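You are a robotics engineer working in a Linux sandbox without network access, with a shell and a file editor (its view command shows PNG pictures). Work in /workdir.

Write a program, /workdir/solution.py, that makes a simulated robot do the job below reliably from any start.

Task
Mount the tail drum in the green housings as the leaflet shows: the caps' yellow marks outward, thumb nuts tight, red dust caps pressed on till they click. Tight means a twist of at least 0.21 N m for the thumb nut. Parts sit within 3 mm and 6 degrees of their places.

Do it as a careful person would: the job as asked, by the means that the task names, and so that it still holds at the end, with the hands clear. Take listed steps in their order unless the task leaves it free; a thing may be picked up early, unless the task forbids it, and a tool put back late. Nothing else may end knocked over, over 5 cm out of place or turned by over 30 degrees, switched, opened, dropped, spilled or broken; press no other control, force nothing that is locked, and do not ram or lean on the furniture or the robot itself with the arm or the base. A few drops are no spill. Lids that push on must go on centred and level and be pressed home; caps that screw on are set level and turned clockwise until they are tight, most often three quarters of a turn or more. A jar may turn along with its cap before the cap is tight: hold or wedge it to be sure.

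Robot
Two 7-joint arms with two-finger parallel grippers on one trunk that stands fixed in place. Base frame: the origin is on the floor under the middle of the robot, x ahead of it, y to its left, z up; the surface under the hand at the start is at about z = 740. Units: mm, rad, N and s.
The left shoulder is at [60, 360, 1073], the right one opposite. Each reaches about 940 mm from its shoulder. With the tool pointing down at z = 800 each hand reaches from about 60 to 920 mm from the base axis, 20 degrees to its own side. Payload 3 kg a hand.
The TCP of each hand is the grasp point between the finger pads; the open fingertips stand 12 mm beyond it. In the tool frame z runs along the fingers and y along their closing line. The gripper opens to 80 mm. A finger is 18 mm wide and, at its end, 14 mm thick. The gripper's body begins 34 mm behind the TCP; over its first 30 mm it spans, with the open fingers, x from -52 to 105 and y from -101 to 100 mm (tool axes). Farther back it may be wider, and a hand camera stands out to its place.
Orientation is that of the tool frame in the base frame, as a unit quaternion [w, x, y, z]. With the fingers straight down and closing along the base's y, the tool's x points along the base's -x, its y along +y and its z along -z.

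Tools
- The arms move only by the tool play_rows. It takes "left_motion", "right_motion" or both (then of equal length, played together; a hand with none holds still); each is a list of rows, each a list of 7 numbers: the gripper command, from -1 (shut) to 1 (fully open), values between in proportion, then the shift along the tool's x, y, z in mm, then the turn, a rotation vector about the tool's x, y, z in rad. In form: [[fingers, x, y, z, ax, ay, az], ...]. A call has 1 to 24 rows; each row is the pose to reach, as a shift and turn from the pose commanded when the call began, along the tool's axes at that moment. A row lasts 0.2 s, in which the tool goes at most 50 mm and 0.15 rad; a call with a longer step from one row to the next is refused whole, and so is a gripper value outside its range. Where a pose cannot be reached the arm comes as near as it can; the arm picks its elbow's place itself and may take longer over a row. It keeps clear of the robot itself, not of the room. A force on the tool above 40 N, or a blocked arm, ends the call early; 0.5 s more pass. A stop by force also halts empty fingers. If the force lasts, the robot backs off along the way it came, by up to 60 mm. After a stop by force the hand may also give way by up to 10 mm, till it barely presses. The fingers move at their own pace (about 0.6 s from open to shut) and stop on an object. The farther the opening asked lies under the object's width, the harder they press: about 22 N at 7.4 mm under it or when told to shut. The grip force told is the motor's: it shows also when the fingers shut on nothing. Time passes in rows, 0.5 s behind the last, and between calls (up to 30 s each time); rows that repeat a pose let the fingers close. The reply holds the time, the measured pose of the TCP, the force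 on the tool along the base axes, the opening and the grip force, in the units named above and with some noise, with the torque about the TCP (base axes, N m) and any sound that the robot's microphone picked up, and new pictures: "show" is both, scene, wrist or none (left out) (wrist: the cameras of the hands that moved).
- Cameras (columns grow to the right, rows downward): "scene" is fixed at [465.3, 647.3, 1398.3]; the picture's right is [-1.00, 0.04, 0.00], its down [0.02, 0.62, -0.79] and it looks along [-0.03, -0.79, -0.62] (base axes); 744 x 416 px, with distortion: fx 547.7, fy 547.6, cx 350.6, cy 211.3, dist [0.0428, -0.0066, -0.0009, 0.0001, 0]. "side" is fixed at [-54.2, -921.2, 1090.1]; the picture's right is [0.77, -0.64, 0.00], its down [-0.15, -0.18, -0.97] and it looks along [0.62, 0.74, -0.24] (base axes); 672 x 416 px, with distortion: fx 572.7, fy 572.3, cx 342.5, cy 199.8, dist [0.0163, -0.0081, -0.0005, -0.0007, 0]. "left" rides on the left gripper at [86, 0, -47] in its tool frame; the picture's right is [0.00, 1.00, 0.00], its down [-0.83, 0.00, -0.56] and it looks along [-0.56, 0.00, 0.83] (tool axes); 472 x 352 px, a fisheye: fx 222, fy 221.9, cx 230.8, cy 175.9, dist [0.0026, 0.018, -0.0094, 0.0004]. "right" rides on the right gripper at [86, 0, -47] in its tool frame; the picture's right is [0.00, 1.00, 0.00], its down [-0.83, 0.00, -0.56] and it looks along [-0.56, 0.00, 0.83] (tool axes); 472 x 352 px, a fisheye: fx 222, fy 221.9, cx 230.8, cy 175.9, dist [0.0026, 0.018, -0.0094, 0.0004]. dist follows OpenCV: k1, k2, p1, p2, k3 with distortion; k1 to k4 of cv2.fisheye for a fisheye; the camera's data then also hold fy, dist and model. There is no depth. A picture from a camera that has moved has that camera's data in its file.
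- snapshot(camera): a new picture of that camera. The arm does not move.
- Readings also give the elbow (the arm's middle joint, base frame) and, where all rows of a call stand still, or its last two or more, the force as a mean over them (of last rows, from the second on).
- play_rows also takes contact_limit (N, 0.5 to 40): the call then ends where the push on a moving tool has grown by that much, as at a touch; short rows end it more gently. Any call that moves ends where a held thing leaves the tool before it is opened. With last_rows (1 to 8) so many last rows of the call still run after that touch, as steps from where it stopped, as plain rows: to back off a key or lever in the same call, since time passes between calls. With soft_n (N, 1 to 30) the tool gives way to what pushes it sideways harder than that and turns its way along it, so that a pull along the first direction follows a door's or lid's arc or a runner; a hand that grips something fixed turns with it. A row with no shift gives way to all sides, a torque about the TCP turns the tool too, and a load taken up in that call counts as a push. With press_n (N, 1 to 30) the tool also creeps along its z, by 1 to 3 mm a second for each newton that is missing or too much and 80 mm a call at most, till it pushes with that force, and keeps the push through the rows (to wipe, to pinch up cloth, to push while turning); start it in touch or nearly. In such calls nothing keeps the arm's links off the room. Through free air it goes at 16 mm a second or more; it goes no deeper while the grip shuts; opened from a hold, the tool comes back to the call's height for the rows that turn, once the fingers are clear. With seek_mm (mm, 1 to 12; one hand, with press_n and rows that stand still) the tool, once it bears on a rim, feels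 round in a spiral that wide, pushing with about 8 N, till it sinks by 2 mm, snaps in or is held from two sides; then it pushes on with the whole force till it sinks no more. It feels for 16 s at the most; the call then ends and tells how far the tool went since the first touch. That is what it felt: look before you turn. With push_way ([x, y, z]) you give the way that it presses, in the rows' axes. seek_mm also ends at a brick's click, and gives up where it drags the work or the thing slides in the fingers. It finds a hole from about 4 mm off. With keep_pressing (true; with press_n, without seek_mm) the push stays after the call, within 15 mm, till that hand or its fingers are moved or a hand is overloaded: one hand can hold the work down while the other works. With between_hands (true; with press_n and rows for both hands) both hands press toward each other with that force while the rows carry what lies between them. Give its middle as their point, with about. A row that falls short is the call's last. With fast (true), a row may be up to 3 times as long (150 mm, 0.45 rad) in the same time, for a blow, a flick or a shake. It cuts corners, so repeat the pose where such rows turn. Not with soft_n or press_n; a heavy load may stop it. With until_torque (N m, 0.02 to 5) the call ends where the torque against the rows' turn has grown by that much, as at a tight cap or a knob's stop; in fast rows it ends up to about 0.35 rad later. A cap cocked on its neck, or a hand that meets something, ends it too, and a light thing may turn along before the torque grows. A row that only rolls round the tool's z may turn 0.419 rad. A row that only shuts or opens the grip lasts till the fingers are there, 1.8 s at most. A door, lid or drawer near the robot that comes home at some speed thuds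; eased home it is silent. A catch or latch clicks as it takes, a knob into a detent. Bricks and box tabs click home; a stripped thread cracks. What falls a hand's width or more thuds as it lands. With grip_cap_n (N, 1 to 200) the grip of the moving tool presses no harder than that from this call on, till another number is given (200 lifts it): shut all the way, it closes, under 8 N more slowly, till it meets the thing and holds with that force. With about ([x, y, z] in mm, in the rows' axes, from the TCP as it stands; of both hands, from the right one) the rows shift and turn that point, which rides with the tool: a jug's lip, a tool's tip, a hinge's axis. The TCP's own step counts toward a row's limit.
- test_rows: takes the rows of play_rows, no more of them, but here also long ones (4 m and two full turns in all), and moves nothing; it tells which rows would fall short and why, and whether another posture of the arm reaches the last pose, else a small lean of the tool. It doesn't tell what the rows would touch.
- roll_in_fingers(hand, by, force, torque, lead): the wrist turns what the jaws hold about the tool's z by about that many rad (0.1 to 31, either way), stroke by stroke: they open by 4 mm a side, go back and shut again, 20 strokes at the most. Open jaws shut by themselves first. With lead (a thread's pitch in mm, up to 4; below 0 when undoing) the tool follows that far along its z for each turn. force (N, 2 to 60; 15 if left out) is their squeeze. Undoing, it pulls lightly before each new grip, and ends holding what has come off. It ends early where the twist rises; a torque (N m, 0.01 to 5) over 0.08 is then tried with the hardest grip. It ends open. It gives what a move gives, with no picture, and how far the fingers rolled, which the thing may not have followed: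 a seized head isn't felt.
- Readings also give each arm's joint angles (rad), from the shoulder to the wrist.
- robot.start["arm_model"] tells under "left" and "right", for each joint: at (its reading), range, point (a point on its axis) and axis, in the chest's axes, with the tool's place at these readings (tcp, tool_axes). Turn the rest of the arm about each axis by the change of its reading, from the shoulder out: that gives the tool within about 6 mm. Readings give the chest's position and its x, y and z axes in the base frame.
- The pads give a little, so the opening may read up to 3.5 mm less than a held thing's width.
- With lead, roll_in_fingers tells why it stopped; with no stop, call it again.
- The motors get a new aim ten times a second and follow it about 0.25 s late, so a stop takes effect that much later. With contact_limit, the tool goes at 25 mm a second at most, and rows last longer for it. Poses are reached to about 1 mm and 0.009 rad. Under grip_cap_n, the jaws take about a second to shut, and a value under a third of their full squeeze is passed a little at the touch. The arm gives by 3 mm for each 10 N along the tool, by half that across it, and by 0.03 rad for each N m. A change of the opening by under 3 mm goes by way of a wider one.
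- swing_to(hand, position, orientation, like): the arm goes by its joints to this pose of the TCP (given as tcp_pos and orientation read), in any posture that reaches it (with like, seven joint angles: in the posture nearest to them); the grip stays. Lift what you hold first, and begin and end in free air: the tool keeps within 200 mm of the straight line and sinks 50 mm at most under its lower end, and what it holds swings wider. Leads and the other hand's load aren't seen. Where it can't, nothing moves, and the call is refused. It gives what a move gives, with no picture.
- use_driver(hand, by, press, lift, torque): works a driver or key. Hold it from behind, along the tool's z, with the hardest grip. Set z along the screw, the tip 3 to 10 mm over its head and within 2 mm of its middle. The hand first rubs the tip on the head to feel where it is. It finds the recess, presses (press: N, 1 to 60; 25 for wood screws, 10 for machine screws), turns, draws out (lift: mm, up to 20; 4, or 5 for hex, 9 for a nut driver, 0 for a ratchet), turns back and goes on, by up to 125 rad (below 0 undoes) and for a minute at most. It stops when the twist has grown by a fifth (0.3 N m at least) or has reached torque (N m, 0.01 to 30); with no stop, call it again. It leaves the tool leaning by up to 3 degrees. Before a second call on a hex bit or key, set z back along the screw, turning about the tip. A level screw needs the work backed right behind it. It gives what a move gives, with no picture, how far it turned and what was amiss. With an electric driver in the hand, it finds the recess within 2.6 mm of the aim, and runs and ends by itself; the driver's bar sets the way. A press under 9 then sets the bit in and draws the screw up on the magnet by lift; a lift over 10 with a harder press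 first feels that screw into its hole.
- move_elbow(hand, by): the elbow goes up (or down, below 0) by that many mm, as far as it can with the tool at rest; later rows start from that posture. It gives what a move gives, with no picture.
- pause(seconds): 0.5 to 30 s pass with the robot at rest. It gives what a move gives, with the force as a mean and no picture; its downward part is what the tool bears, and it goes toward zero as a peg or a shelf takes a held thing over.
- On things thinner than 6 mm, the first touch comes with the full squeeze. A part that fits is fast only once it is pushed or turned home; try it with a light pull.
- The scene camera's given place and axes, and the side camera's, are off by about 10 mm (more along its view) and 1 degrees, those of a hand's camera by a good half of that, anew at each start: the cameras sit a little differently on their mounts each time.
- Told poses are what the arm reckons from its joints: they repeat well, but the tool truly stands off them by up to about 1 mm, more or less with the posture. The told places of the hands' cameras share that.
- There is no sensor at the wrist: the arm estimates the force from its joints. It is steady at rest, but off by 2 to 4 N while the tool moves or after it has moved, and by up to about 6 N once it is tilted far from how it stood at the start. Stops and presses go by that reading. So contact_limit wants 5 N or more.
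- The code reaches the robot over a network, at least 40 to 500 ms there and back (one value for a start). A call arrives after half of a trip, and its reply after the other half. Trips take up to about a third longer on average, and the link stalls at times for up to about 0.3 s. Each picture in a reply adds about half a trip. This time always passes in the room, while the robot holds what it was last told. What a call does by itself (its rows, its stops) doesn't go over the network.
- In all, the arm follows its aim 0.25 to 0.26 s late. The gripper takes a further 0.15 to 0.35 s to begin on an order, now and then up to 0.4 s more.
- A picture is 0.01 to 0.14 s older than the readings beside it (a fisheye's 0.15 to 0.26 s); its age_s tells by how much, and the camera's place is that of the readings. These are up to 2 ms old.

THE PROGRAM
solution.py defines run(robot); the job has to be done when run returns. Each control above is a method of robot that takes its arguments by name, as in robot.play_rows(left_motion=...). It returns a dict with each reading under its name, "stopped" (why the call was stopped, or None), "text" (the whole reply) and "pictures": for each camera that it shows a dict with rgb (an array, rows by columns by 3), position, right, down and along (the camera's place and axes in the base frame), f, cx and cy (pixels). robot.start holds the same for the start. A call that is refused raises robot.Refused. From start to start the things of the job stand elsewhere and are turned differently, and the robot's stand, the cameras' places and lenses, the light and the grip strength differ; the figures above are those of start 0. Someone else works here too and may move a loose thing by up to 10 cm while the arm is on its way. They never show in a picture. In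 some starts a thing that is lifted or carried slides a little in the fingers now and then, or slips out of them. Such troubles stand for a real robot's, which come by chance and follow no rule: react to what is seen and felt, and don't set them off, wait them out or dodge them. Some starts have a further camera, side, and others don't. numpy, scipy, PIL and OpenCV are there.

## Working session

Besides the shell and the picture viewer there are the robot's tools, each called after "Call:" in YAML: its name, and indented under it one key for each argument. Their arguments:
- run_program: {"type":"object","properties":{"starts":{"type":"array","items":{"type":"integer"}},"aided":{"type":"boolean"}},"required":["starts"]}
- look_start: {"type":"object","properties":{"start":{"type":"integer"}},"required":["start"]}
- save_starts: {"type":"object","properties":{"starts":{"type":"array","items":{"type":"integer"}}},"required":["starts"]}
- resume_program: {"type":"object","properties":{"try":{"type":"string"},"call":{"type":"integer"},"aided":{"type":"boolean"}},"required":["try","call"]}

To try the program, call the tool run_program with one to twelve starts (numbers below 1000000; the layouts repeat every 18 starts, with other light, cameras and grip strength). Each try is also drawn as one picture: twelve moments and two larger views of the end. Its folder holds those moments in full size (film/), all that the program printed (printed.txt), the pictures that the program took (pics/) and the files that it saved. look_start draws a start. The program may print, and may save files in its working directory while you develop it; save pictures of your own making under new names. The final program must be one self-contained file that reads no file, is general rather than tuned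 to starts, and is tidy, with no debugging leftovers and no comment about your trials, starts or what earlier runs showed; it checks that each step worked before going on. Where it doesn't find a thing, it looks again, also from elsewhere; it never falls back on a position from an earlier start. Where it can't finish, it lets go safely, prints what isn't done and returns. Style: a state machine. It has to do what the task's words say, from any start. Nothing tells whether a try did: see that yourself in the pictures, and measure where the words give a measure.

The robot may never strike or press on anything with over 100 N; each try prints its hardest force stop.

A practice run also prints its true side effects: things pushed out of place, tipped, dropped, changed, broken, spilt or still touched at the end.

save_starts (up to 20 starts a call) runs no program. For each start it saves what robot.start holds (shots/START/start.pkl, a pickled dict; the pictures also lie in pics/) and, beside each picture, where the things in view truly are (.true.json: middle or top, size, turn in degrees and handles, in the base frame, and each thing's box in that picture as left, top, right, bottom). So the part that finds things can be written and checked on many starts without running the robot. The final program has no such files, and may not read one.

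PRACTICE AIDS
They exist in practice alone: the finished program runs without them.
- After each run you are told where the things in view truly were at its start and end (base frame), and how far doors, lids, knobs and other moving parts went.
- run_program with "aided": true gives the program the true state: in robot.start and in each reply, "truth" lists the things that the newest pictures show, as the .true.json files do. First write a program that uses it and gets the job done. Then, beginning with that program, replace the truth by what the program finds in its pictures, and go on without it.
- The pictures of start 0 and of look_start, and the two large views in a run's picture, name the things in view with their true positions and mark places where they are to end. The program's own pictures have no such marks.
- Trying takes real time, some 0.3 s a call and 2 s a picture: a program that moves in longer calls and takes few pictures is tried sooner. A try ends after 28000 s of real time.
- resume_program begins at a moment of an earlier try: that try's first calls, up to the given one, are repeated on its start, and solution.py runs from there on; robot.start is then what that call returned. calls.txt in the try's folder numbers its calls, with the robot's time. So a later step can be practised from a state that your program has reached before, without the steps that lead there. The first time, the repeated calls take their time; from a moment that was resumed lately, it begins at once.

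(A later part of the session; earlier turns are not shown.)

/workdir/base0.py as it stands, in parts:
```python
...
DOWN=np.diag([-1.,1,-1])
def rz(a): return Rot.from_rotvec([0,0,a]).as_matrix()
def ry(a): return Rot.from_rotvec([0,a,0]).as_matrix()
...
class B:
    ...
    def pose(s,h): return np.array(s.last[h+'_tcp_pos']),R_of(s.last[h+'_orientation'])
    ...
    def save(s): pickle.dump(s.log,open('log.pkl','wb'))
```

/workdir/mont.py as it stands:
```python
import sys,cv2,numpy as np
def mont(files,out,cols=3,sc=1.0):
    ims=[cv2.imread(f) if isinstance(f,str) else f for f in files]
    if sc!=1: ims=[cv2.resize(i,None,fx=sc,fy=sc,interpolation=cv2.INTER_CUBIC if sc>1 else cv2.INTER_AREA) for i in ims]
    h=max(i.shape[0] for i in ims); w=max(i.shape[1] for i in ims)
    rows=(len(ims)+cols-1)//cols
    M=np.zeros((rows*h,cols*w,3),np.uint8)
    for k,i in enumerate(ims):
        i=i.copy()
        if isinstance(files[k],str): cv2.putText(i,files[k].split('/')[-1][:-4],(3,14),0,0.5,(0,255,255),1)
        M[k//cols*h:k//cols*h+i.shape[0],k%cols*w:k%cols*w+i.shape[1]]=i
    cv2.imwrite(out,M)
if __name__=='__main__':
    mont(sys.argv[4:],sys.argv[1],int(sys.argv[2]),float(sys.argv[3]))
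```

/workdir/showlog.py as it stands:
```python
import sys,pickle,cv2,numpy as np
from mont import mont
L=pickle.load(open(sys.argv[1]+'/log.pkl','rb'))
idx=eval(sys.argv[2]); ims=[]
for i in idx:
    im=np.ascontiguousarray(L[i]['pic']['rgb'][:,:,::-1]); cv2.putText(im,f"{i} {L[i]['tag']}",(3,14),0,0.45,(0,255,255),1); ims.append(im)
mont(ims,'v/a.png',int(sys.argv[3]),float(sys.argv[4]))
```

```bash
cd /workdir; grep -v '^right t\|^right_\|^left_' runs/004_start0/printed.txt | cut -c1-200 | head -40; grep '^right t' runs/004_start0/printed.txt | head -12;  python3 showlog.py runs/004_start0 "[1,3,6,7,8]" 2 2
```

```text
left t 1.9 cmd [ 560. -100.  900.] err [-0.3  0.   0.1] rot [0.   0.   0.11] F [-1.1, 0.5, -2.8] w 79.9 0.0 None
  same [ 85.8    0.27 -47.4 ] [  -0.  1000.     0.6] [473.9 -99.9 947.5] [559.7, -100.0, 900.1] [0.62, 0.593, 0.145, 1.677, -0.105, 0.878, 0.808]
  snap [ 86.1    0.37 -47.2 ] [  -0.7 1000.     0.8] [473.6 -99.8 947.3]
  paus [ 85.8    0.37 -47.5 ] [  -0.7 1000.     0.8] [473.7 -99.8 947.4] [559.5, -100.0, 899.9] [0.62, 0.593, 0.145, 1.679, -0.105, 0.876, 0.808]
left t 7.3 cmd [600. -30. 870.] err [-0.1  0.  -0.5] rot [ 0.17 -0.19 -0.03] F [0.1, 1.3, -2.3] w 79.9 0.1 None
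  same [ 86.32   0.66 -47.62] [   0.85 1000.06    1.96] [539.2  31.4 917.1] [599.9, -30.0, 869.5] [0.398, 0.618, 0.257, 1.745, -0.211, 0.805, -0.031]
  snap [ 86.25   0.45 -47.83] [  2.76 999.99   1.96] [539.1  31.2 917.3]
  paus [ 86.32   0.54 -47.73] [  0.91 999.99   1.86] [539.1  31.1 917.3] [600.0, -30.1, 869.6] [0.398, 0.618, 0.257, 1.745, -0.209, 0.805, -0.03]
left t 12.5 cmd [560. 100. 900.] err [-0.1  0.2 -0.1] rot [-0.24 -0.08 -0.16] F [-0.2, -2.0, -1.4] w 79.9 0.0 None
  same [ 86.2   -0.38 -47.77] [   0.73 1000.     -0.08] [559.7 186.6 947.3] [559.9, 100.2, 899.9] [0.059, 0.314, 0.422, 2.169, -0.195, 0.689, -0.96]
  snap [ 85.8   -0.48 -47.57] [  3.03 999.99   1.91] [559.6 186.2 947.1]
  paus [ 86.17  -0.4  -47.74] [   0.7 1000.     0.6] [559.6 186.2 947.1] [560.0, 99.9, 899.6] [0.061, 0.316, 0.421, 2.166, -0.197, 0.693, -0.956]
left t 18.2 cmd [450. 150. 870.] err [0.6 0.  0.1] rot [-0.13 -0.09 -0.04] F [0.2, 0.9, 0.0] w 79.9 0.1 None
  same [ 86.33   0.54 -47.7 ] [  0.97 999.99   1.08] [369.6 180.2 917.6] [450.6, 150.0, 870.1] [0.175, 0.084, 0.311, 2.59, -0.054, 0.471, 0.182]
  snap [ 86.02   0.55 -47.8 ] [  -2.54 1000.      0.68] [369.9 180.1 917.7]
  paus [ 86.24   0.4  -47.63] [ -0.67 999.95   0.33] [369.9 180.2 917.7] [450.7, 150.0, 870.1] [0.173, 0.084, 0.311, 2.59, -0.054, 0.473, 0.178]
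time_s: 20.6
chest position: [-0.1, -0.0, 1073.0]
chest axes: [[1.0, 0.0, 0.0], [0.0, 1.0, 0.0], [0.0, 0.0, 1.0]]
[{'name': 'drum shaft', 'centre': [407.0, -218.0, 800.0], 'size': [156.0, 16.0, 16.0], 'yaw': -93.0, 'tilt': 0, 'foot_top_z': [792.0, 808.0]}]
[1.2, 1.0, -3.6]
[{'name': 'drum shaft', 'centre': [407.0, -218.0, 800.0], 'size': [156.0, 16.0, 16.0], 'yaw': -93.0, 'tilt': 2, 'foot_top_z': [791.0, 808.0]}]
[1.0, 0.7, -4.4]
[{'name': 'drum shaft', 'centre': [407.0, -218.0, 800.0], 'size': [156.0, 16.0, 16.0], 'yaw': -93.0, 'tilt': 2, 'foot_top_z': [792.0, 808.0]}]
[2.0, 1.0, -2.9]
[[426.0, 36.0, 747.0], [588.0, 34.0, 747.0], [556.0, -302.0, 747.0], [490.0, -380.0, 748.0]]
[[426.0, 36.0, 747.0], [588.0, 34.0, 747.0], [556.0, -302.0, 747.0], [490.0, -380.0, 747.0]]
left t 73.9 cmd [ 500.    0. 1000.] err [ 0.4 -0.5 -0.4] rot [ 0.26  0.01 -0.21] F [-0.5, -0.8, -1.4] w 79.9 0.0 None
right t 24.4 cmd [ 408. -218.  900.] err [-0.1  0.4  0. ] rot [-0.24  0.09  0.25] F [0.6, -0.9, 0.7] w 40.0 0.0 None
right t 26.6 cmd [ 408. -218.  768.] err [ 0.   0.6 -0.4] rot [-0.07  0.25  0.  ] F [0.4, 1.6, 1.2] w 40.0 0.0 None
right t 28.2 cmd [ 408. -218.  768.] err [-0.5  0.6  0.1] rot [0.   0.16 0.  ] F [1.0, 1.5, 0.7] w 15.5 21.7 None
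right t 30.3 cmd [ 408. -218.  800.] err [-0.4 -0.3  0.1] rot [-0.07  0.25  0.  ] F [1.0, 0.8, -4.2] w 15.5 22.2 None
right t 34.2 cmd [ 408.  -218.   768.3] err [0.  0.  0.4] rot [-0.08  0.08  0.08] F [-0.1, 0.3, -1.5] w 15.5 21.6 None
right t 35.4 cmd [ 408.  -218.   768.3] err [ 0.  -0.1  0.4] rot [0.   0.16 0.  ] F [-0.2, 0.6, 0.0] w 39.6 0.0 None
right t 36.4 cmd [ 408. -218.  774.] err [-0.1 -0.4  0.2] rot [-0.07  0.25  0.  ] F [0.2, 1.0, -1.5] w 39.6 0.1 None
right t 38.0 cmd [ 408. -218.  774.] err [ 0.  -0.4  0.1] rot [-0.07  0.25  0.08] F [0.2, 1.0, -1.3] w 15.5 21.7 None
right t 40.1 cmd [ 408. -218.  806.] err [-0.8 -0.3 -0.3] rot [-0.07  0.25  0.  ] F [1.3, 0.7, -4.6] w 15.5 21.9 None
right t 44.0 cmd [ 408.  -218.   774.3] err [-0.1 -0.2  0.4] rot [0.   0.16 0.  ] F [-0.6, -0.2, -0.6] w 15.5 22.5 None
right t 45.5 cmd [ 408.  -218.   774.3] err [ 0.  -0.2  0.3] rot [-0.07  0.25  0.  ] F [-0.6, -0.1, 0.9] w 39.6 0.0 None
right t 46.6 cmd [ 408. -218.  764.] err [-0.1 -0.6 -0.1] rot [-0.07  0.25  0.  ] F [1.5, 0.3, 0.1] w 39.6 0.0 None
```

View /workdir/v/a.png

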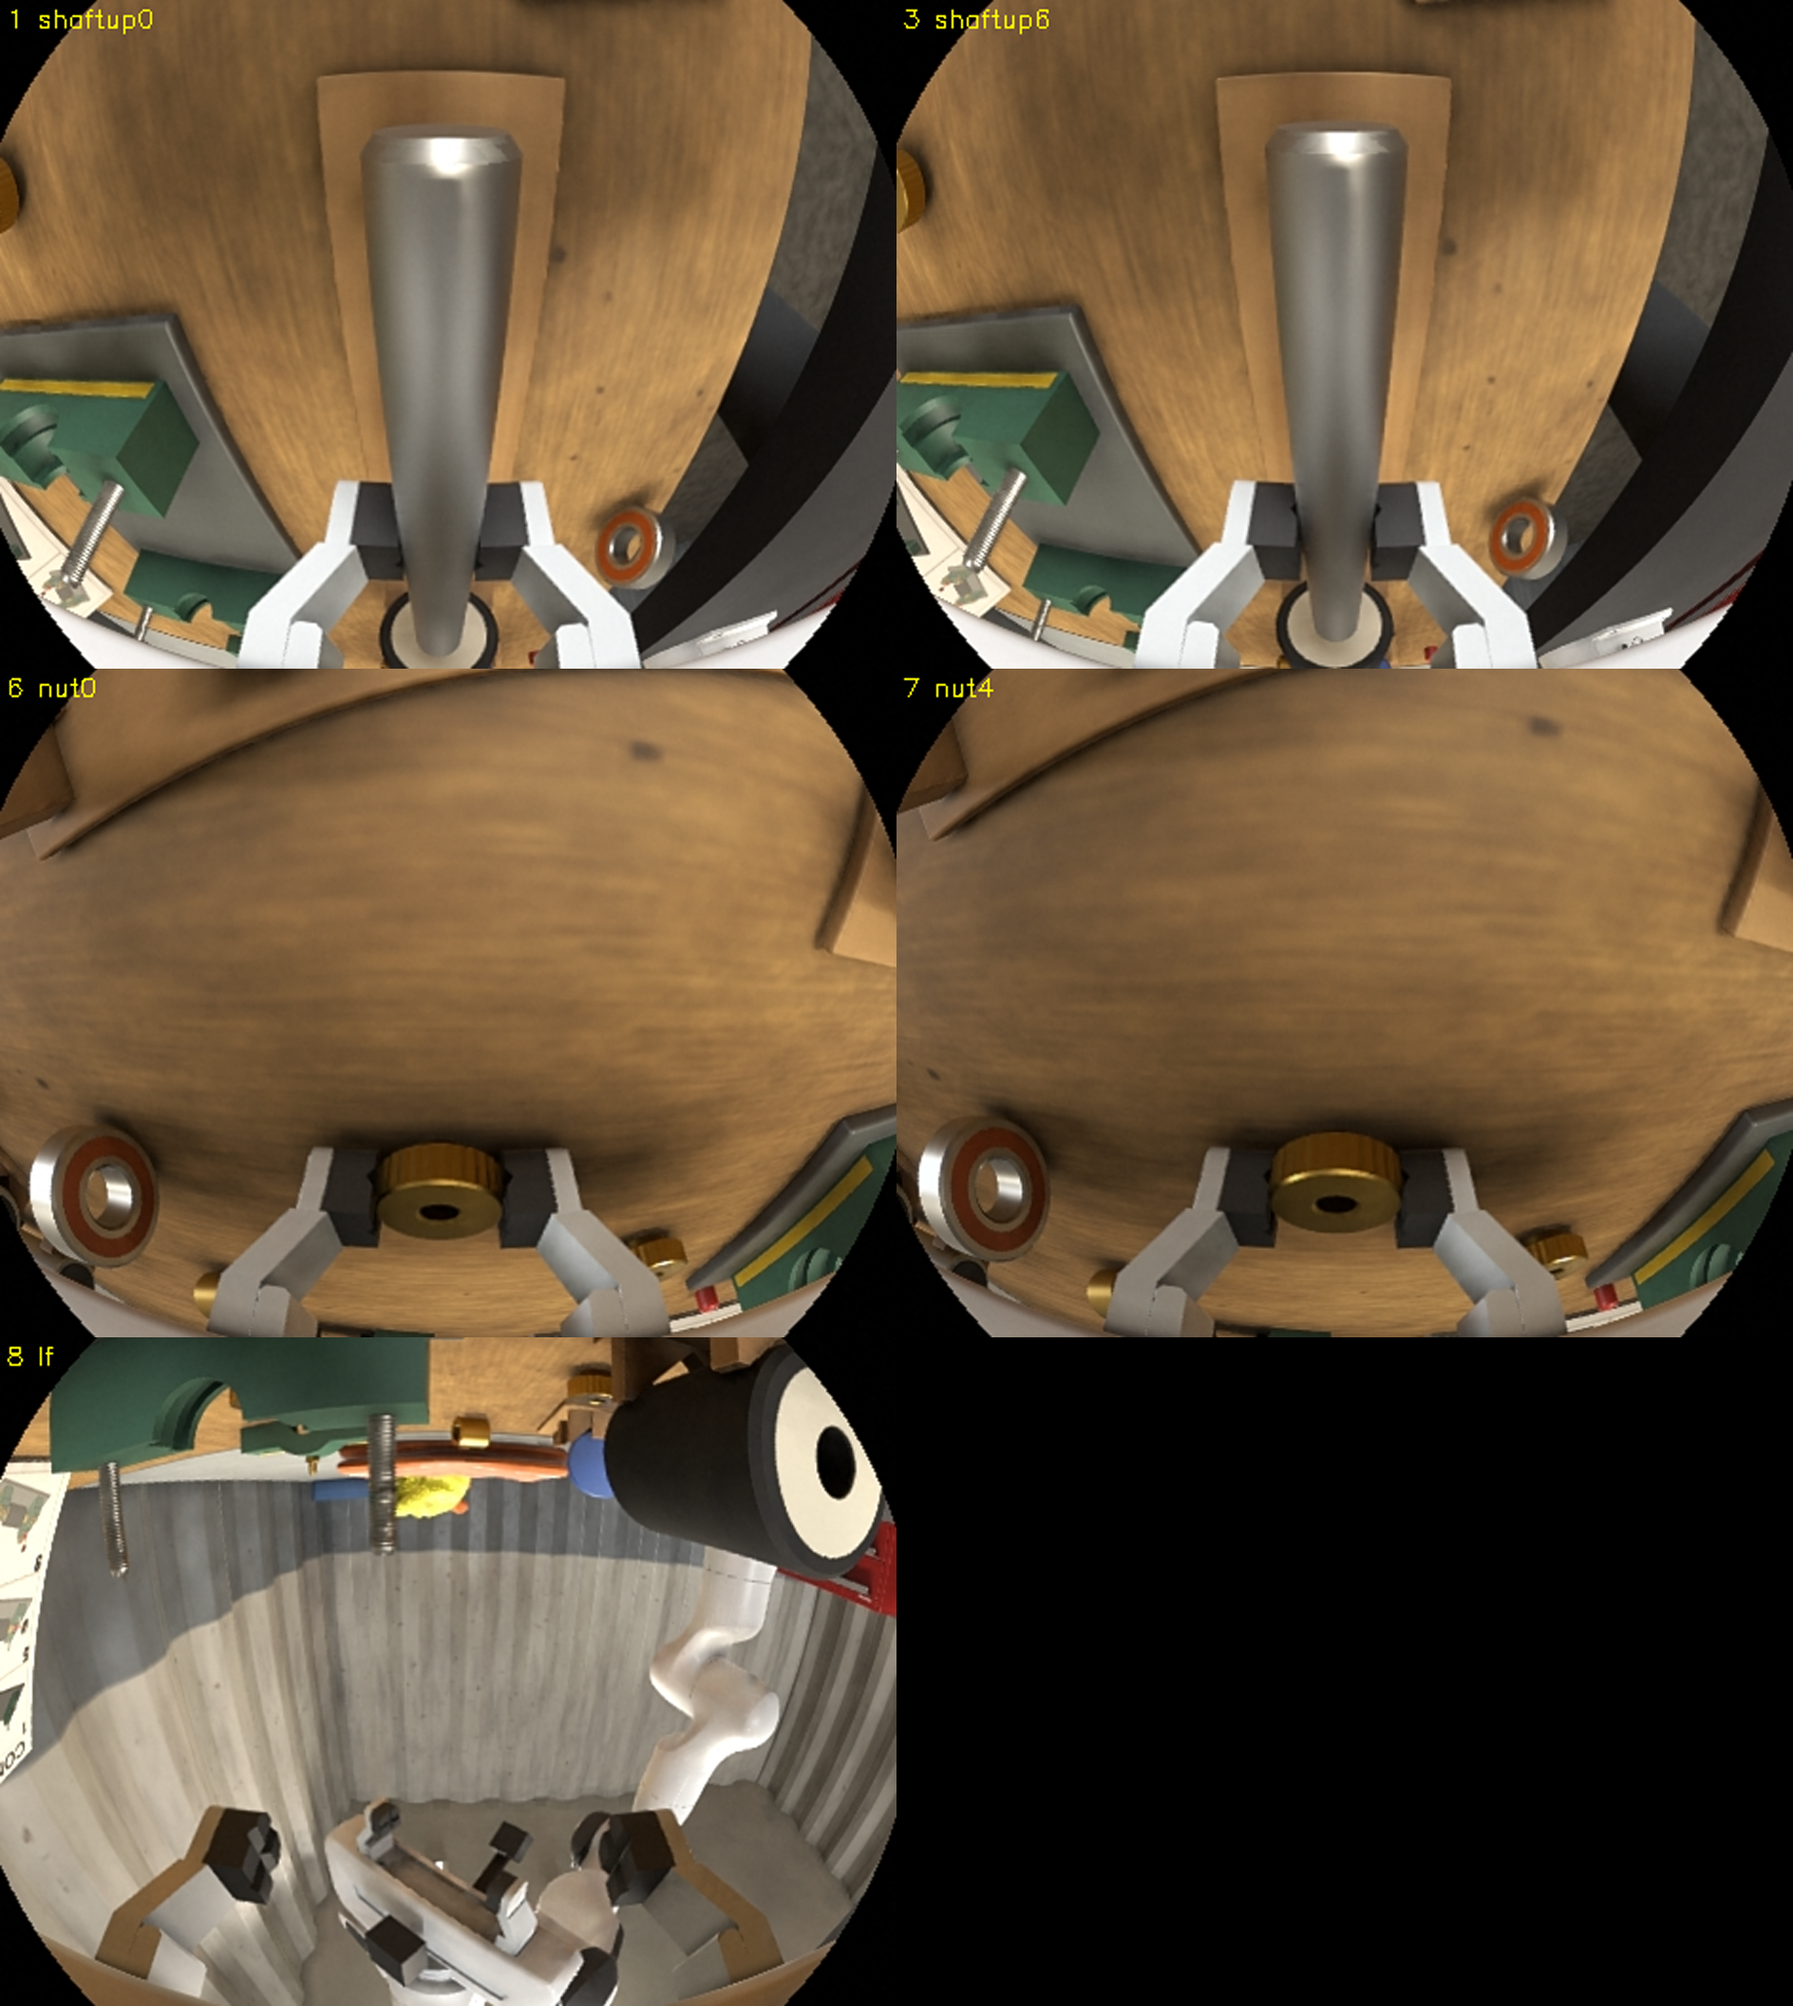

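```bash
cd /workdir; cat base0.py > solution.py; cat >> solution.py <<'E'
def both(b,T,tag,g=1):
    rows={}; n=1; info={}
    for h,(p,R) in T.items():
        p0,R0=b.cmd[h]; d=R0.T@(np.array(p,float)-p0); w=Rot.from_matrix(R0.T@R).as_rotvec()
        info[h]=(d,w); n=max(n,int(max(np.linalg.norm(d)/40,np.linalg.norm(w)/.13))+1)
    for h,(d,w) in info.items():
        rows[h+'_motion']=[[float(x) for x in [g,*(d*min(i,n)/n),*(w*min(i,n)/n)]] for i in range(1,min(n+2,24)+1)]
        b.cmd[h]=(np.array(T[h][0],float),T[h][1])
    r=b.last=b.r.play_rows(**rows,show='wrist' if tag else 'none')
    for h in T:
        e=b.pose(h)[0]-b.cmd[h][0]
        if np.linalg.norm(e)>2 or r['stopped']: print('short',h,tag,e,r['stopped'])
        if tag: b.log.append(dict(cam=h,tag=tag,pic=r['pictures'][h],last={k:v for k,v in r.items() if k!='pictures'},truth=r.get('truth')))
def run(robot):
    b=B(robot)
    T=ry(15*D)@DOWN
    for l,r in (([400,340,1010],[400,-100,1010]),([400,100,1010],[400,-340,1010]),([560,100,1010],[560,-340,1010]),([560,340,1010],[560,-100,1010])):
        both(b,{'left':(l,T),'right':(r,T)},'high')
    both(b,{'left':([450,260,920],DOWN),'right':([450,-260,920],DOWN)},'')
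    for yaw,tilt,z in ((50,0,885),(0,20,900),(-40,0,870),(-90,-15,900),(-130,0,885),(-170,15,875)):
        both(b,{'left':([450,260,z],rz(yaw*D)@ry(tilt*D)@DOWN),'right':([450,-260,z],rz(-yaw*D)@ry(tilt*D)@DOWN)},'low')
    r=robot.test_rows(left_motion=[[1,0,0,0,0,0,1.5],[1,600,0,0,0,0,1.5]])
    print({k:v for k,v in r.items() if k!='truth'})
    r=robot.test_rows(left_motion=[[1,0,0,0,0,0,-1.5],[1,0,0,0,0,0,-3],[1,0,100,0,0,0,-3]])
    print({k:v for k,v in r.items() if k!='truth'})
    b.save()
E
```

```text
(no output)
```

Call:
run_program:
  starts: [0,1,2,3,4,5,6,7,8]
  aided: true

```text
start 0: the program ran to its end; ended at 32 s after 13 calls; force stops 0; side effects: none; picture: runs/005_start0/film.png
truly, at the start (base frame, mm): tail drum middle [415.0, -58.0, 786.0], turned -93.0 degrees; drum shaft middle [408.0, -218.0, 768.0], turned -93.0 degrees; brass spacer middle [476.0, 193.0, 753.0], turned -19.0 degrees; ball bearing middle [320.0, -119.0, 760.0], turned 147.0 degrees; end disc middle [396.0, 107.0, 780.0], turned -85.0 degrees; housing cap middle [602.0, 172.0, 763.0], turned 97.0 degrees; brass spacer middle [603.0, -478.0, 753.0], turned 124.0 degrees; ball bearing middle [497.0, -475.0, 760.0], turned -78.0 degrees; end disc middle [383.0, -445.0, 780.0], turned -77.0 degrees; housing cap middle [700.0, -442.0, 763.0], turned 166.0 degrees; dust cap middle [326.0, 173.0, 748.0], turned 107.0 degrees; thumb nut middle [426.0, 36.0, 747.0], turned -176.0 degrees; thumb nut middle [588.0, 34.0, 747.0], turned -27.0 degrees; dust cap middle [669.0, -208.0, 748.0], turned -77.0 degrees; thumb nut middle [556.0, -302.0, 747.0], turned -168.0 degrees; thumb nut middle [490.0, -380.0, 747.0], turned 74.0 degrees
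truly, at the end (base frame, mm): tail drum middle [415.0, -58.0, 786.0], turned -93.0 degrees; drum shaft middle [408.0, -218.0, 768.0], turned -93.0 degrees; brass spacer middle [476.0, 193.0, 753.0], turned -19.0 degrees; ball bearing middle [320.0, -119.0, 760.0], turned 147.0 degrees; end disc middle [396.0, 107.0, 780.0], turned -85.0 degrees; housing cap middle [602.0, 172.0, 763.0], turned 97.0 degrees; brass spacer middle [603.0, -478.0, 753.0], turned 124.0 degrees; ball bearing middle [497.0, -475.0, 760.0], turned -78.0 degrees; end disc middle [383.0, -445.0, 780.0], turned -77.0 degrees; housing cap middle [700.0, -442.0, 763.0], turned 166.0 degrees; dust cap middle [326.0, 173.0, 748.0], turned 107.0 degrees; thumb nut middle [426.0, 36.0, 747.0], turned -176.0 degrees; thumb nut middle [588.0, 34.0, 747.0], turned -27.0 degrees; dust cap middle [669.0, -208.0, 748.0], turned -77.0 degrees; thumb nut middle [556.0, -302.0, 747.0], turned -168.0 degrees; thumb nut middle [490.0, -380.0, 747.0], turned 74.0 degrees
{'stopped': None, 'text': 'left hand would fall short: row 2 (row 2: joint 7 at its end (1 is at the shoulder); short by 301.0 mm and 0.017 rad; no clear posture reaches the last pose from here)', 'left hand would fall short': 'row 2 (row 2: joint 7 at its end (1 is at the shoulder); short by 301.0 mm and 0.017 rad; no clear posture reaches the last pose from here)', 'pictures': {}}
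{'stopped': None, 'text': 'every row is in reach', 'every row is in reach': '', 'pictures': {}}

start 1: the program ran to its end; ended at 26 s after 13 calls; force stops 0; side effects: none; picture: runs/005_start1/film.png
truly, at the start (base frame, mm): tail drum middle [658.0, 234.0, 768.0], turned 162.0 degrees; drum shaft middle [594.0, -57.0, 768.0], turned -90.0 degrees; brass spacer middle [773.0, 347.0, 753.0], turned 60.0 degrees; ball bearing middle [473.0, 292.0, 760.0], turned -3.0 degrees; end disc middle [535.0, 189.0, 780.0], turned -95.0 degrees; housing cap middle [782.0, 156.0, 763.0], turned -109.0 degrees; brass spacer middle [665.0, -437.0, 753.0], turned 65.0 degrees; ball bearing middle [715.0, -344.0, 760.0], turned 125.0 degrees; end disc middle [559.0, -285.0, 780.0], turned -98.0 degrees; housing cap middle [695.0, -239.0, 763.0], turned 120.0 degrees; dust cap middle [695.0, 297.0, 748.0], turned 168.0 degrees; thumb nut middle [735.0, 279.0, 747.0], turned 10.0 degrees; thumb nut middle [674.0, 349.0, 747.0], turned -84.0 degrees; dust cap middle [516.0, -410.0, 748.0], turned -166.0 degrees; thumb nut middle [828.0, -405.0, 747.0], turned -97.0 degrees; thumb nut middle [774.0, -347.0, 747.0], turned -57.0 degrees
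truly, at the end (base frame, mm): tail drum middle [658.0, 234.0, 768.0], turned 162.0 degrees; drum shaft middle [594.0, -57.0, 768.0], turned -90.0 degrees; brass spacer middle [773.0, 347.0, 753.0], turned 60.0 degrees; ball bearing middle [473.0, 292.0, 760.0], turned -3.0 degrees; end disc middle [535.0, 189.0, 780.0], turned -95.0 degrees; housing cap middle [782.0, 156.0, 763.0], turned -109.0 degrees; brass spacer middle [665.0, -437.0, 753.0], turned 65.0 degrees; ball bearing middle [715.0, -344.0, 760.0], turned 125.0 degrees; end disc middle [559.0, -285.0, 780.0], turned -98.0 degrees; housing cap middle [695.0, -239.0, 763.0], turned 120.0 degrees; dust cap middle [695.0, 297.0, 748.0], turned 168.0 degrees; thumb nut middle [735.0, 279.0, 747.0], turned 10.0 degrees; thumb nut middle [674.0, 349.0, 747.0], turned -84.0 degrees; dust cap middle [516.0, -410.0, 748.0], turned -166.0 degrees; thumb nut middle [828.0, -405.0, 747.0], turned -97.0 degrees; thumb nut middle [774.0, -347.0, 747.0], turned -57.0 degrees
{'stopped': None, 'text': 'left hand would fall short: row 2 (row 2: joint 7 at its end (1 is at the shoulder); short by 301.0 mm and 0.017 rad; no clear posture reaches the last pose from here)', 'left hand would fall short': 'row 2 (row 2: joint 7 at its end (1 is at the shoulder); short by 301.0 mm and 0.017 rad; no clear posture reaches the last pose from here)', 'pictures': {}}
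{'stopped': None, 'text': 'every row is in reach', 'every row is in reach': '', 'pictures': {}}

start 2: the program ran to its end; ended at 28 s after 13 calls; force stops 0; side effects: none; picture: runs/005_start2/film.png
truly, at the start (base frame, mm): tail drum middle [602.0, 426.0, 768.0], turned -94.0 degrees; drum shaft middle [452.0, -20.0, 768.0], turned -90.0 degrees; brass spacer middle [362.0, 353.0, 753.0], turned 110.0 degrees; ball bearing middle [375.0, 90.0, 760.0], turned -135.0 degrees; end disc middle [404.0, 238.0, 780.0], turned -91.0 degrees; housing cap middle [675.0, 283.0, 763.0], turned 173.0 degrees; brass spacer middle [469.0, -327.0, 753.0], turned -144.0 degrees; ball bearing middle [367.0, 42.0, 760.0], turned 73.0 degrees; end disc middle [470.0, -250.0, 780.0], turned -83.0 degrees; housing cap middle [741.0, -217.0, 763.0], turned -38.0 degrees; dust cap middle [581.0, 214.0, 748.0], turned -158.0 degrees; thumb nut middle [716.0, 156.0, 747.0], turned 6.0 degrees; thumb nut middle [713.0, -12.0, 747.0], turned -70.0 degrees; dust cap middle [655.0, -197.0, 748.0], turned 109.0 degrees; thumb nut middle [566.0, -263.0, 747.0], turned -34.0 degrees; thumb nut middle [383.0, -283.0, 747.0], turned -109.0 degrees
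truly, at the end (base frame, mm): tail drum middle [602.0, 426.0, 768.0], turned -94.0 degrees; drum shaft middle [452.0, -20.0, 768.0], turned -90.0 degrees; brass spacer middle [362.0, 353.0, 753.0], turned 110.0 degrees; ball bearing middle [375.0, 90.0, 760.0], turned -135.0 degrees; end disc middle [404.0, 238.0, 780.0], turned -91.0 degrees; housing cap middle [675.0, 283.0, 763.0], turned 173.0 degrees; brass spacer middle [469.0, -327.0, 753.0], turned -144.0 degrees; ball bearing middle [367.0, 42.0, 760.0], turned 73.0 degrees; end disc middle [470.0, -250.0, 780.0], turned -83.0 degrees; housing cap middle [741.0, -217.0, 763.0], turned -38.0 degrees; dust cap middle [581.0, 214.0, 748.0], turned -158.0 degrees; thumb nut middle [716.0, 156.0, 747.0], turned 6.0 degrees; thumb nut middle [713.0, -12.0, 747.0], turned -70.0 degrees; dust cap middle [655.0, -197.0, 748.0], turned 109.0 degrees; thumb nut middle [566.0, -263.0, 747.0], turned -34.0 degrees; thumb nut middle [383.0, -283.0, 747.0], turned -109.0 degrees
{'stopped': None, 'text': 'left hand would fall short: row 2 (row 2: joint 7 at its end (1 is at the shoulder); short by 309.0 mm and 0.0 rad; no clear posture reaches the last pose from here)', 'left hand would fall short': 'row 2 (row 2: joint 7 at its end (1 is at the shoulder); short by 309.0 mm and 0.0 rad; no clear posture reaches the last pose from here)', 'pictures': {}}
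{'stopped': None, 'text': 'every row is in reach', 'every row is in reach': '', 'pictures': {}}

start 3: the program ran to its end; ended at 26 s after 13 calls; force stops 0; side effects: none; picture: runs/005_start3/film.png
truly, at the start (base frame, mm): tail drum middle [558.0, 420.0, 768.0], turned 172.0 degrees; drum shaft middle [319.0, 9.0, 768.0], turned -82.0 degrees; brass spacer middle [622.0, 292.0, 753.0], turned -84.0 degrees; ball bearing middle [471.0, 337.0, 751.0], turned 1.0 degrees; end disc middle [439.0, 262.0, 780.0], turned -89.0 degrees; housing cap middle [514.0, 299.0, 763.0], turned 176.0 degrees; brass spacer middle [733.0, -204.0, 753.0], turned 4.0 degrees; ball bearing middle [419.0, -167.0, 760.0], turned 65.0 degrees; end disc middle [330.0, -279.0, 780.0], turned -100.0 degrees; housing cap middle [538.0, -214.0, 763.0], turned -17.0 degrees; dust cap middle [460.0, 215.0, 748.0], turned 176.0 degrees; thumb nut middle [337.0, 273.0, 747.0], turned 2.0 degrees; thumb nut middle [641.0, 162.0, 747.0], turned 24.0 degrees; dust cap middle [754.0, -196.0, 748.0], turned -139.0 degrees; thumb nut middle [440.0, -236.0, 747.0], turned -2.0 degrees; thumb nut middle [640.0, 49.0, 747.0], turned -61.0 degrees
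truly, at the end (base frame, mm): tail drum middle [558.0, 420.0, 768.0], turned 172.0 degrees; drum shaft middle [319.0, 9.0, 768.0], turned -82.0 degrees; brass spacer middle [622.0, 292.0, 753.0], turned -84.0 degrees; ball bearing middle [471.0, 337.0, 751.0], turned 1.0 degrees; end disc middle [439.0, 262.0, 780.0], turned -89.0 degrees; housing cap middle [514.0, 299.0, 763.0], turned 176.0 degrees; brass spacer middle [733.0, -204.0, 753.0], turned 4.0 degrees; ball bearing middle [419.0, -167.0, 760.0], turned 65.0 degrees; end disc middle [330.0, -279.0, 780.0], turned -100.0 degrees; housing cap middle [538.0, -214.0, 763.0], turned -17.0 degrees; dust cap middle [460.0, 215.0, 748.0], turned 176.0 degrees; thumb nut middle [337.0, 273.0, 747.0], turned 2.0 degrees; thumb nut middle [641.0, 162.0, 747.0], turned 24.0 degrees; dust cap middle [754.0, -196.0, 748.0], turned -139.0 degrees; thumb nut middle [440.0, -236.0, 747.0], turned -2.0 degrees; thumb nut middle [640.0, 49.0, 747.0], turned -61.0 degrees
{'stopped': None, 'text': 'left hand would fall short: row 2 (row 2: joint 7 at its end (1 is at the shoulder); short by 302.0 mm and 0.017 rad; no clear posture reaches the last pose from here)', 'left hand would fall short': 'row 2 (row 2: joint 7 at its end (1 is at the shoulder); short by 302.0 mm and 0.017 rad; no clear posture reaches the last pose from here)', 'pictures': {}}
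{'stopped': None, 'text': 'every row is in reach', 'every row is in reach': '', 'pictures': {}}

start 4: the program ran to its end; ended at 32 s after 13 calls; force stops 0; side effects: none; picture: runs/005_start4/film.png
truly, at the start (base frame, mm): tail drum middle [514.0, 255.0, 768.0], turned -93.0 degrees; drum shaft middle [400.0, -90.0, 768.0], turned -90.0 degrees; brass spacer middle [477.0, 114.0, 753.0], turned 161.0 degrees; ball bearing middle [423.0, 139.0, 760.0], turned 6.0 degrees; end disc middle [360.0, 156.0, 779.0], turned -118.0 degrees; housing cap middle [625.0, 191.0, 763.0], turned 121.0 degrees; brass spacer middle [357.0, -353.0, 753.0], turned 36.0 degrees; ball bearing middle [574.0, -281.0, 760.0], turned 101.0 degrees; end disc middle [429.0, -318.0, 780.0], turned -119.0 degrees; housing cap middle [585.0, -391.0, 763.0], turned -9.0 degrees; dust cap middle [463.0, -107.0, 748.0], turned 86.0 degrees; thumb nut middle [686.0, 289.0, 747.0], turned 75.0 degrees; thumb nut middle [334.0, 97.0, 747.0], turned 95.0 degrees; dust cap middle [738.0, -310.0, 748.0], turned 83.0 degrees; thumb nut middle [336.0, -245.0, 747.0], turned 12.0 degrees; thumb nut middle [662.0, -101.0, 747.0], turned -95.0 degrees
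truly, at the end (base frame, mm): tail drum middle [514.0, 255.0, 768.0], turned -93.0 degrees; drum shaft middle [400.0, -90.0, 768.0], turned -90.0 degrees; brass spacer middle [477.0, 114.0, 753.0], turned 161.0 degrees; ball bearing middle [423.0, 139.0, 760.0], turned 6.0 degrees; end disc middle [360.0, 156.0, 779.0], turned -118.0 degrees; housing cap middle [625.0, 191.0, 763.0], turned 121.0 degrees; brass spacer middle [357.0, -353.0, 753.0], turned 36.0 degrees; ball bearing middle [574.0, -281.0, 760.0], turned 101.0 degrees; end disc middle [429.0, -318.0, 780.0], turned -119.0 degrees; housing cap middle [585.0, -391.0, 763.0], turned -9.0 degrees; dust cap middle [463.0, -107.0, 748.0], turned 86.0 degrees; thumb nut middle [686.0, 289.0, 747.0], turned 75.0 degrees; thumb nut middle [334.0, 97.0, 747.0], turned 95.0 degrees; dust cap middle [738.0, -310.0, 748.0], turned 83.0 degrees; thumb nut middle [336.0, -245.0, 747.0], turned 12.0 degrees; thumb nut middle [662.0, -101.0, 747.0], turned -95.0 degrees
{'stopped': None, 'text': 'left hand would fall short: row 2 (row 2: joint 7 at its end (1 is at the shoulder); short by 301.0 mm and 0.017 rad; no clear posture reaches the last pose from here)', 'left hand would fall short': 'row 2 (row 2: joint 7 at its end (1 is at the shoulder); short by 301.0 mm and 0.017 rad; no clear posture reaches the last pose from here)', 'pictures': {}}
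{'stopped': None, 'text': 'every row is in reach', 'every row is in reach': '', 'pictures': {}}

start 5: the program ran to its end; ended at 26 s after 13 calls; force stops 0; side effects: none; picture: runs/005_start5/film.png
truly, at the start (base frame, mm): tail drum middle [531.0, 256.0, 768.0], turned -23.0 degrees; drum shaft middle [369.0, -44.0, 768.0], turned -94.0 degrees; brass spacer middle [416.0, 201.0, 753.0], turned -119.0 degrees; ball bearing middle [456.0, 111.0, 760.0], turned -12.0 degrees; end disc middle [410.0, 245.0, 780.0], turned -90.0 degrees; housing cap middle [640.0, 218.0, 763.0], turned 170.0 degrees; brass spacer middle [687.0, -182.0, 753.0], turned 75.0 degrees; ball bearing middle [354.0, -386.0, 760.0], turned -54.0 degrees; end disc middle [419.0, -295.0, 780.0], turned -96.0 degrees; housing cap middle [526.0, -195.0, 763.0], turned 159.0 degrees; dust cap middle [483.0, 222.0, 748.0], turned -114.0 degrees; thumb nut middle [347.0, 377.0, 747.0], turned -33.0 degrees; thumb nut middle [672.0, 7.0, 747.0], turned -60.0 degrees; dust cap middle [623.0, -177.0, 748.0], turned 131.0 degrees; thumb nut middle [612.0, -254.0, 747.0], turned -85.0 degrees; thumb nut middle [690.0, -112.0, 747.0], turned 178.0 degrees
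truly, at the end (base frame, mm): tail drum middle [531.0, 256.0, 768.0], turned -23.0 degrees; drum shaft middle [369.0, -44.0, 768.0], turned -94.0 degrees; brass spacer middle [416.0, 201.0, 753.0], turned -119.0 degrees; ball bearing middle [456.0, 111.0, 760.0], turned -12.0 degrees; end disc middle [410.0, 245.0, 780.0], turned -90.0 degrees; housing cap middle [640.0, 218.0, 763.0], turned 170.0 degrees; brass spacer middle [687.0, -182.0, 753.0], turned 75.0 degrees; ball bearing middle [354.0, -386.0, 760.0], turned -54.0 degrees; end disc middle [419.0, -295.0, 780.0], turned -96.0 degrees; housing cap middle [526.0, -195.0, 763.0], turned 159.0 degrees; dust cap middle [483.0, 222.0, 748.0], turned -114.0 degrees; thumb nut middle [347.0, 377.0, 747.0], turned -33.0 degrees; thumb nut middle [672.0, 7.0, 747.0], turned -60.0 degrees; dust cap middle [623.0, -177.0, 748.0], turned 131.0 degrees; thumb nut middle [612.0, -254.0, 747.0], turned -85.0 degrees; thumb nut middle [690.0, -112.0, 747.0], turned 178.0 degrees
{'stopped': None, 'text': 'left hand would fall short: row 2 (row 2: joint 7 at its end (1 is at the shoulder); short by 308.0 mm and 0.0 rad; no clear posture reaches the last pose from here)', 'left hand would fall short': 'row 2 (row 2: joint 7 at its end (1 is at the shoulder); short by 308.0 mm and 0.0 rad; no clear posture reaches the last pose from here)', 'pictures': {}}
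{'stopped': None, 'text': 'every row is in reach', 'every row is in reach': '', 'pictures': {}}

start 6: the program ran to its end; ended at 26 s after 13 calls; force stops 0; side effects: none; picture: runs/005_start6/film.png
truly, at the start (base frame, mm): tail drum middle [638.0, 287.0, 768.0], turned -80.0 degrees; drum shaft middle [363.0, 57.0, 768.0], turned -84.0 degrees; brass spacer middle [433.0, 223.0, 753.0], turned -154.0 degrees; ball bearing middle [556.0, 449.0, 760.0], turned 40.0 degrees; end disc middle [376.0, 331.0, 780.0], turned -91.0 degrees; housing cap middle [279.0, 357.0, 763.0], turned -180.0 degrees; brass spacer middle [310.0, -111.0, 753.0], turned 147.0 degrees; ball bearing middle [270.0, -9.0, 760.0], turned 65.0 degrees; end disc middle [334.0, -269.0, 780.0], turned -112.0 degrees; housing cap middle [469.0, -163.0, 763.0], turned -1.0 degrees; dust cap middle [484.0, 250.0, 748.0], turned 7.0 degrees; thumb nut middle [484.0, 290.0, 747.0], turned -169.0 degrees; thumb nut middle [636.0, 76.0, 747.0], turned 29.0 degrees; dust cap middle [623.0, -75.0, 748.0], turned -4.0 degrees; thumb nut middle [531.0, -157.0, 747.0], turned -7.0 degrees; thumb nut middle [622.0, 24.0, 747.0], turned 99.0 degrees
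truly, at the end (base frame, mm): tail drum middle [638.0, 287.0, 768.0], turned -80.0 degrees; drum shaft middle [363.0, 57.0, 768.0], turned -84.0 degrees; brass spacer middle [433.0, 223.0, 753.0], turned -154.0 degrees; ball bearing middle [556.0, 449.0, 760.0], turned 40.0 degrees; end disc middle [376.0, 331.0, 780.0], turned -91.0 degrees; housing cap middle [279.0, 357.0, 763.0], turned -180.0 degrees; brass spacer middle [310.0, -111.0, 753.0], turned 147.0 degrees; ball bearing middle [270.0, -9.0, 760.0], turned 65.0 degrees; end disc middle [334.0, -269.0, 780.0], turned -112.0 degrees; housing cap middle [469.0, -163.0, 763.0], turned -1.0 degrees; dust cap middle [484.0, 250.0, 748.0], turned 7.0 degrees; thumb nut middle [484.0, 290.0, 747.0], turned -169.0 degrees; thumb nut middle [636.0, 76.0, 747.0], turned 29.0 degrees; dust cap middle [623.0, -75.0, 748.0], turned -4.0 degrees; thumb nut middle [531.0, -157.0, 747.0], turned -7.0 degrees; thumb nut middle [622.0, 24.0, 747.0], turned 99.0 degrees
{'stopped': None, 'text': 'left hand would fall short: row 2 (row 2: joint 7 at its end (1 is at the shoulder); short by 300.0 mm and 0.017 rad; no clear posture reaches the last pose from here)', 'left hand would fall short': 'row 2 (row 2: joint 7 at its end (1 is at the shoulder); short by 300.0 mm and 0.017 rad; no clear posture reaches the last pose from here)', 'pictures': {}}
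{'stopped': None, 'text': 'every row is in reach', 'every row is in reach': '', 'pictures': {}}

start 7: the program ran to its end; ended at 26 s after 13 calls; force stops 0; side effects: none; picture: runs/005_start7/film.png
truly, at the start (base frame, mm): tail drum middle [381.0, 14.0, 786.0], turned -97.0 degrees; drum shaft middle [362.0, -145.0, 768.0], turned -97.0 degrees; brass spacer middle [615.0, 83.0, 753.0], turned -111.0 degrees; ball bearing middle [336.0, 273.0, 760.0], turned 154.0 degrees; end disc middle [410.0, 145.0, 780.0], turned -90.0 degrees; housing cap middle [420.0, 97.0, 763.0], turned -89.0 degrees; brass spacer middle [597.0, -415.0, 753.0], turned 15.0 degrees; ball bearing middle [340.0, -362.0, 760.0], turned 81.0 degrees; end disc middle [410.0, -405.0, 780.0], turned -90.0 degrees; housing cap middle [537.0, -305.0, 763.0], turned -32.0 degrees; dust cap middle [449.0, 9.0, 748.0], turned 111.0 degrees; thumb nut middle [562.0, 188.0, 747.0], turned 116.0 degrees; thumb nut middle [538.0, 269.0, 747.0], turned 155.0 degrees; dust cap middle [345.0, -267.0, 748.0], turned -171.0 degrees; thumb nut middle [438.0, -475.0, 747.0], turned 65.0 degrees; thumb nut middle [675.0, -117.0, 747.0], turned -10.0 degrees
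truly, at the end (base frame, mm): tail drum middle [381.0, 14.0, 786.0], turned -97.0 degrees; drum shaft middle [362.0, -145.0, 768.0], turned -97.0 degrees; brass spacer middle [615.0, 83.0, 753.0], turned -111.0 degrees; ball bearing middle [336.0, 273.0, 760.0], turned 154.0 degrees; end disc middle [410.0, 145.0, 780.0], turned -90.0 degrees; housing cap middle [420.0, 97.0, 763.0], turned -89.0 degrees; brass spacer middle [597.0, -415.0, 753.0], turned 15.0 degrees; ball bearing middle [340.0, -362.0, 760.0], turned 81.0 degrees; end disc middle [410.0, -405.0, 780.0], turned -90.0 degrees; housing cap middle [537.0, -305.0, 763.0], turned -32.0 degrees; dust cap middle [449.0, 9.0, 748.0], turned 111.0 degrees; thumb nut middle [562.0, 188.0, 747.0], turned 116.0 degrees; thumb nut middle [538.0, 269.0, 747.0], turned 155.0 degrees; dust cap middle [345.0, -267.0, 748.0], turned -171.0 degrees; thumb nut middle [438.0, -475.0, 747.0], turned 65.0 degrees; thumb nut middle [675.0, -117.0, 747.0], turned -10.0 degrees
{'stopped': None, 'text': 'left hand would fall short: row 2 (row 2: joint 7 at its end (1 is at the shoulder); short by 308.0 mm and 0.0 rad; no clear posture reaches the last pose from here)', 'left hand would fall short': 'row 2 (row 2: joint 7 at its end (1 is at the shoulder); short by 308.0 mm and 0.0 rad; no clear posture reaches the last pose from here)', 'pictures': {}}
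{'stopped': None, 'text': 'every row is in reach', 'every row is in reach': '', 'pictures': {}}

start 8: the program ran to its end; ended at 29 s after 13 calls; force stops 0; side effects: none; picture: runs/005_start8/film.png
truly, at the start (base frame, mm): tail drum middle [583.0, 290.0, 768.0], turned -73.0 degrees; drum shaft middle [414.0, -109.0, 768.0], turned -91.0 degrees; brass spacer middle [687.0, 126.0, 753.0], turned 37.0 degrees; ball bearing middle [360.0, 265.0, 760.0], turned 16.0 degrees; end disc middle [410.0, 195.0, 780.0], turned -90.0 degrees; housing cap middle [519.0, 181.0, 763.0], turned 96.0 degrees; brass spacer middle [351.0, -221.0, 753.0], turned 51.0 degrees; ball bearing middle [342.0, -143.0, 760.0], turned 172.0 degrees; end disc middle [410.0, -339.0, 780.0], turned -90.0 degrees; housing cap middle [602.0, -198.0, 763.0], turned -106.0 degrees; dust cap middle [450.0, 125.0, 748.0], turned 107.0 degrees; thumb nut middle [673.0, 194.0, 747.0], turned 20.0 degrees; thumb nut middle [505.0, 274.0, 747.0], turned -14.0 degrees; dust cap middle [668.0, -30.0, 748.0], turned 56.0 degrees; thumb nut middle [436.0, -397.0, 747.0], turned 150.0 degrees; thumb nut middle [513.0, -303.0, 747.0], turned 144.0 degrees
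truly, at the end (base frame, mm): tail drum middle [583.0, 290.0, 768.0], turned -73.0 degrees; drum shaft middle [414.0, -109.0, 768.0], turned -91.0 degrees; brass spacer middle [687.0, 126.0, 753.0], turned 37.0 degrees; ball bearing middle [360.0, 265.0, 760.0], turned 16.0 degrees; end disc middle [410.0, 195.0, 780.0], turned -90.0 degrees; housing cap middle [519.0, 181.0, 763.0], turned 96.0 degrees; brass spacer middle [351.0, -221.0, 753.0], turned 51.0 degrees; ball bearing middle [342.0, -143.0, 760.0], turned 172.0 degrees; end disc middle [410.0, -339.0, 780.0], turned -90.0 degrees; housing cap middle [602.0, -198.0, 763.0], turned -106.0 degrees; dust cap middle [450.0, 125.0, 748.0], turned 107.0 degrees; thumb nut middle [673.0, 194.0, 747.0], turned 20.0 degrees; thumb nut middle [505.0, 274.0, 747.0], turned -14.0 degrees; dust cap middle [668.0, -30.0, 748.0], turned 56.0 degrees; thumb nut middle [436.0, -397.0, 747.0], turned 150.0 degrees; thumb nut middle [513.0, -303.0, 747.0], turned 144.0 degrees
{'stopped': None, 'text': 'left hand would fall short: row 2 (row 2: joint 7 at its end (1 is at the shoulder); short by 300.0 mm and 0.017 rad; no clear posture reaches the last pose from here)', 'left hand would fall short': 'row 2 (row 2: joint 7 at its end (1 is at the shoulder); short by 300.0 mm and 0.017 rad; no clear posture reaches the last pose from here)', 'pictures': {}}
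{'stopped': None, 'text': 'every row is in reach', 'every row is in reach': '', 'pictures': {}}
```

```bash
cd /workdir; python3 showlog.py runs/005_start3 "range(0,20,2)" 4 1.0; cp v/a.png v/b.png; python3 - <<'E'
import cv2,numpy as np,pickle
from mont import mont
ims=[]
for s,i in ((3,0),(3,8),(4,2),(4,10),(7,2),(7,10),(6,0),(2,2)):
    L=pickle.load(open(f'runs/005_start{s}/log.pkl','rb')); ims.append(np.ascontiguousarray(L[i]['pic']['rgb'][:,:,::-1]))
mont(ims,'v/a.png',3,1.35)
E
```

```text
(no output)
```

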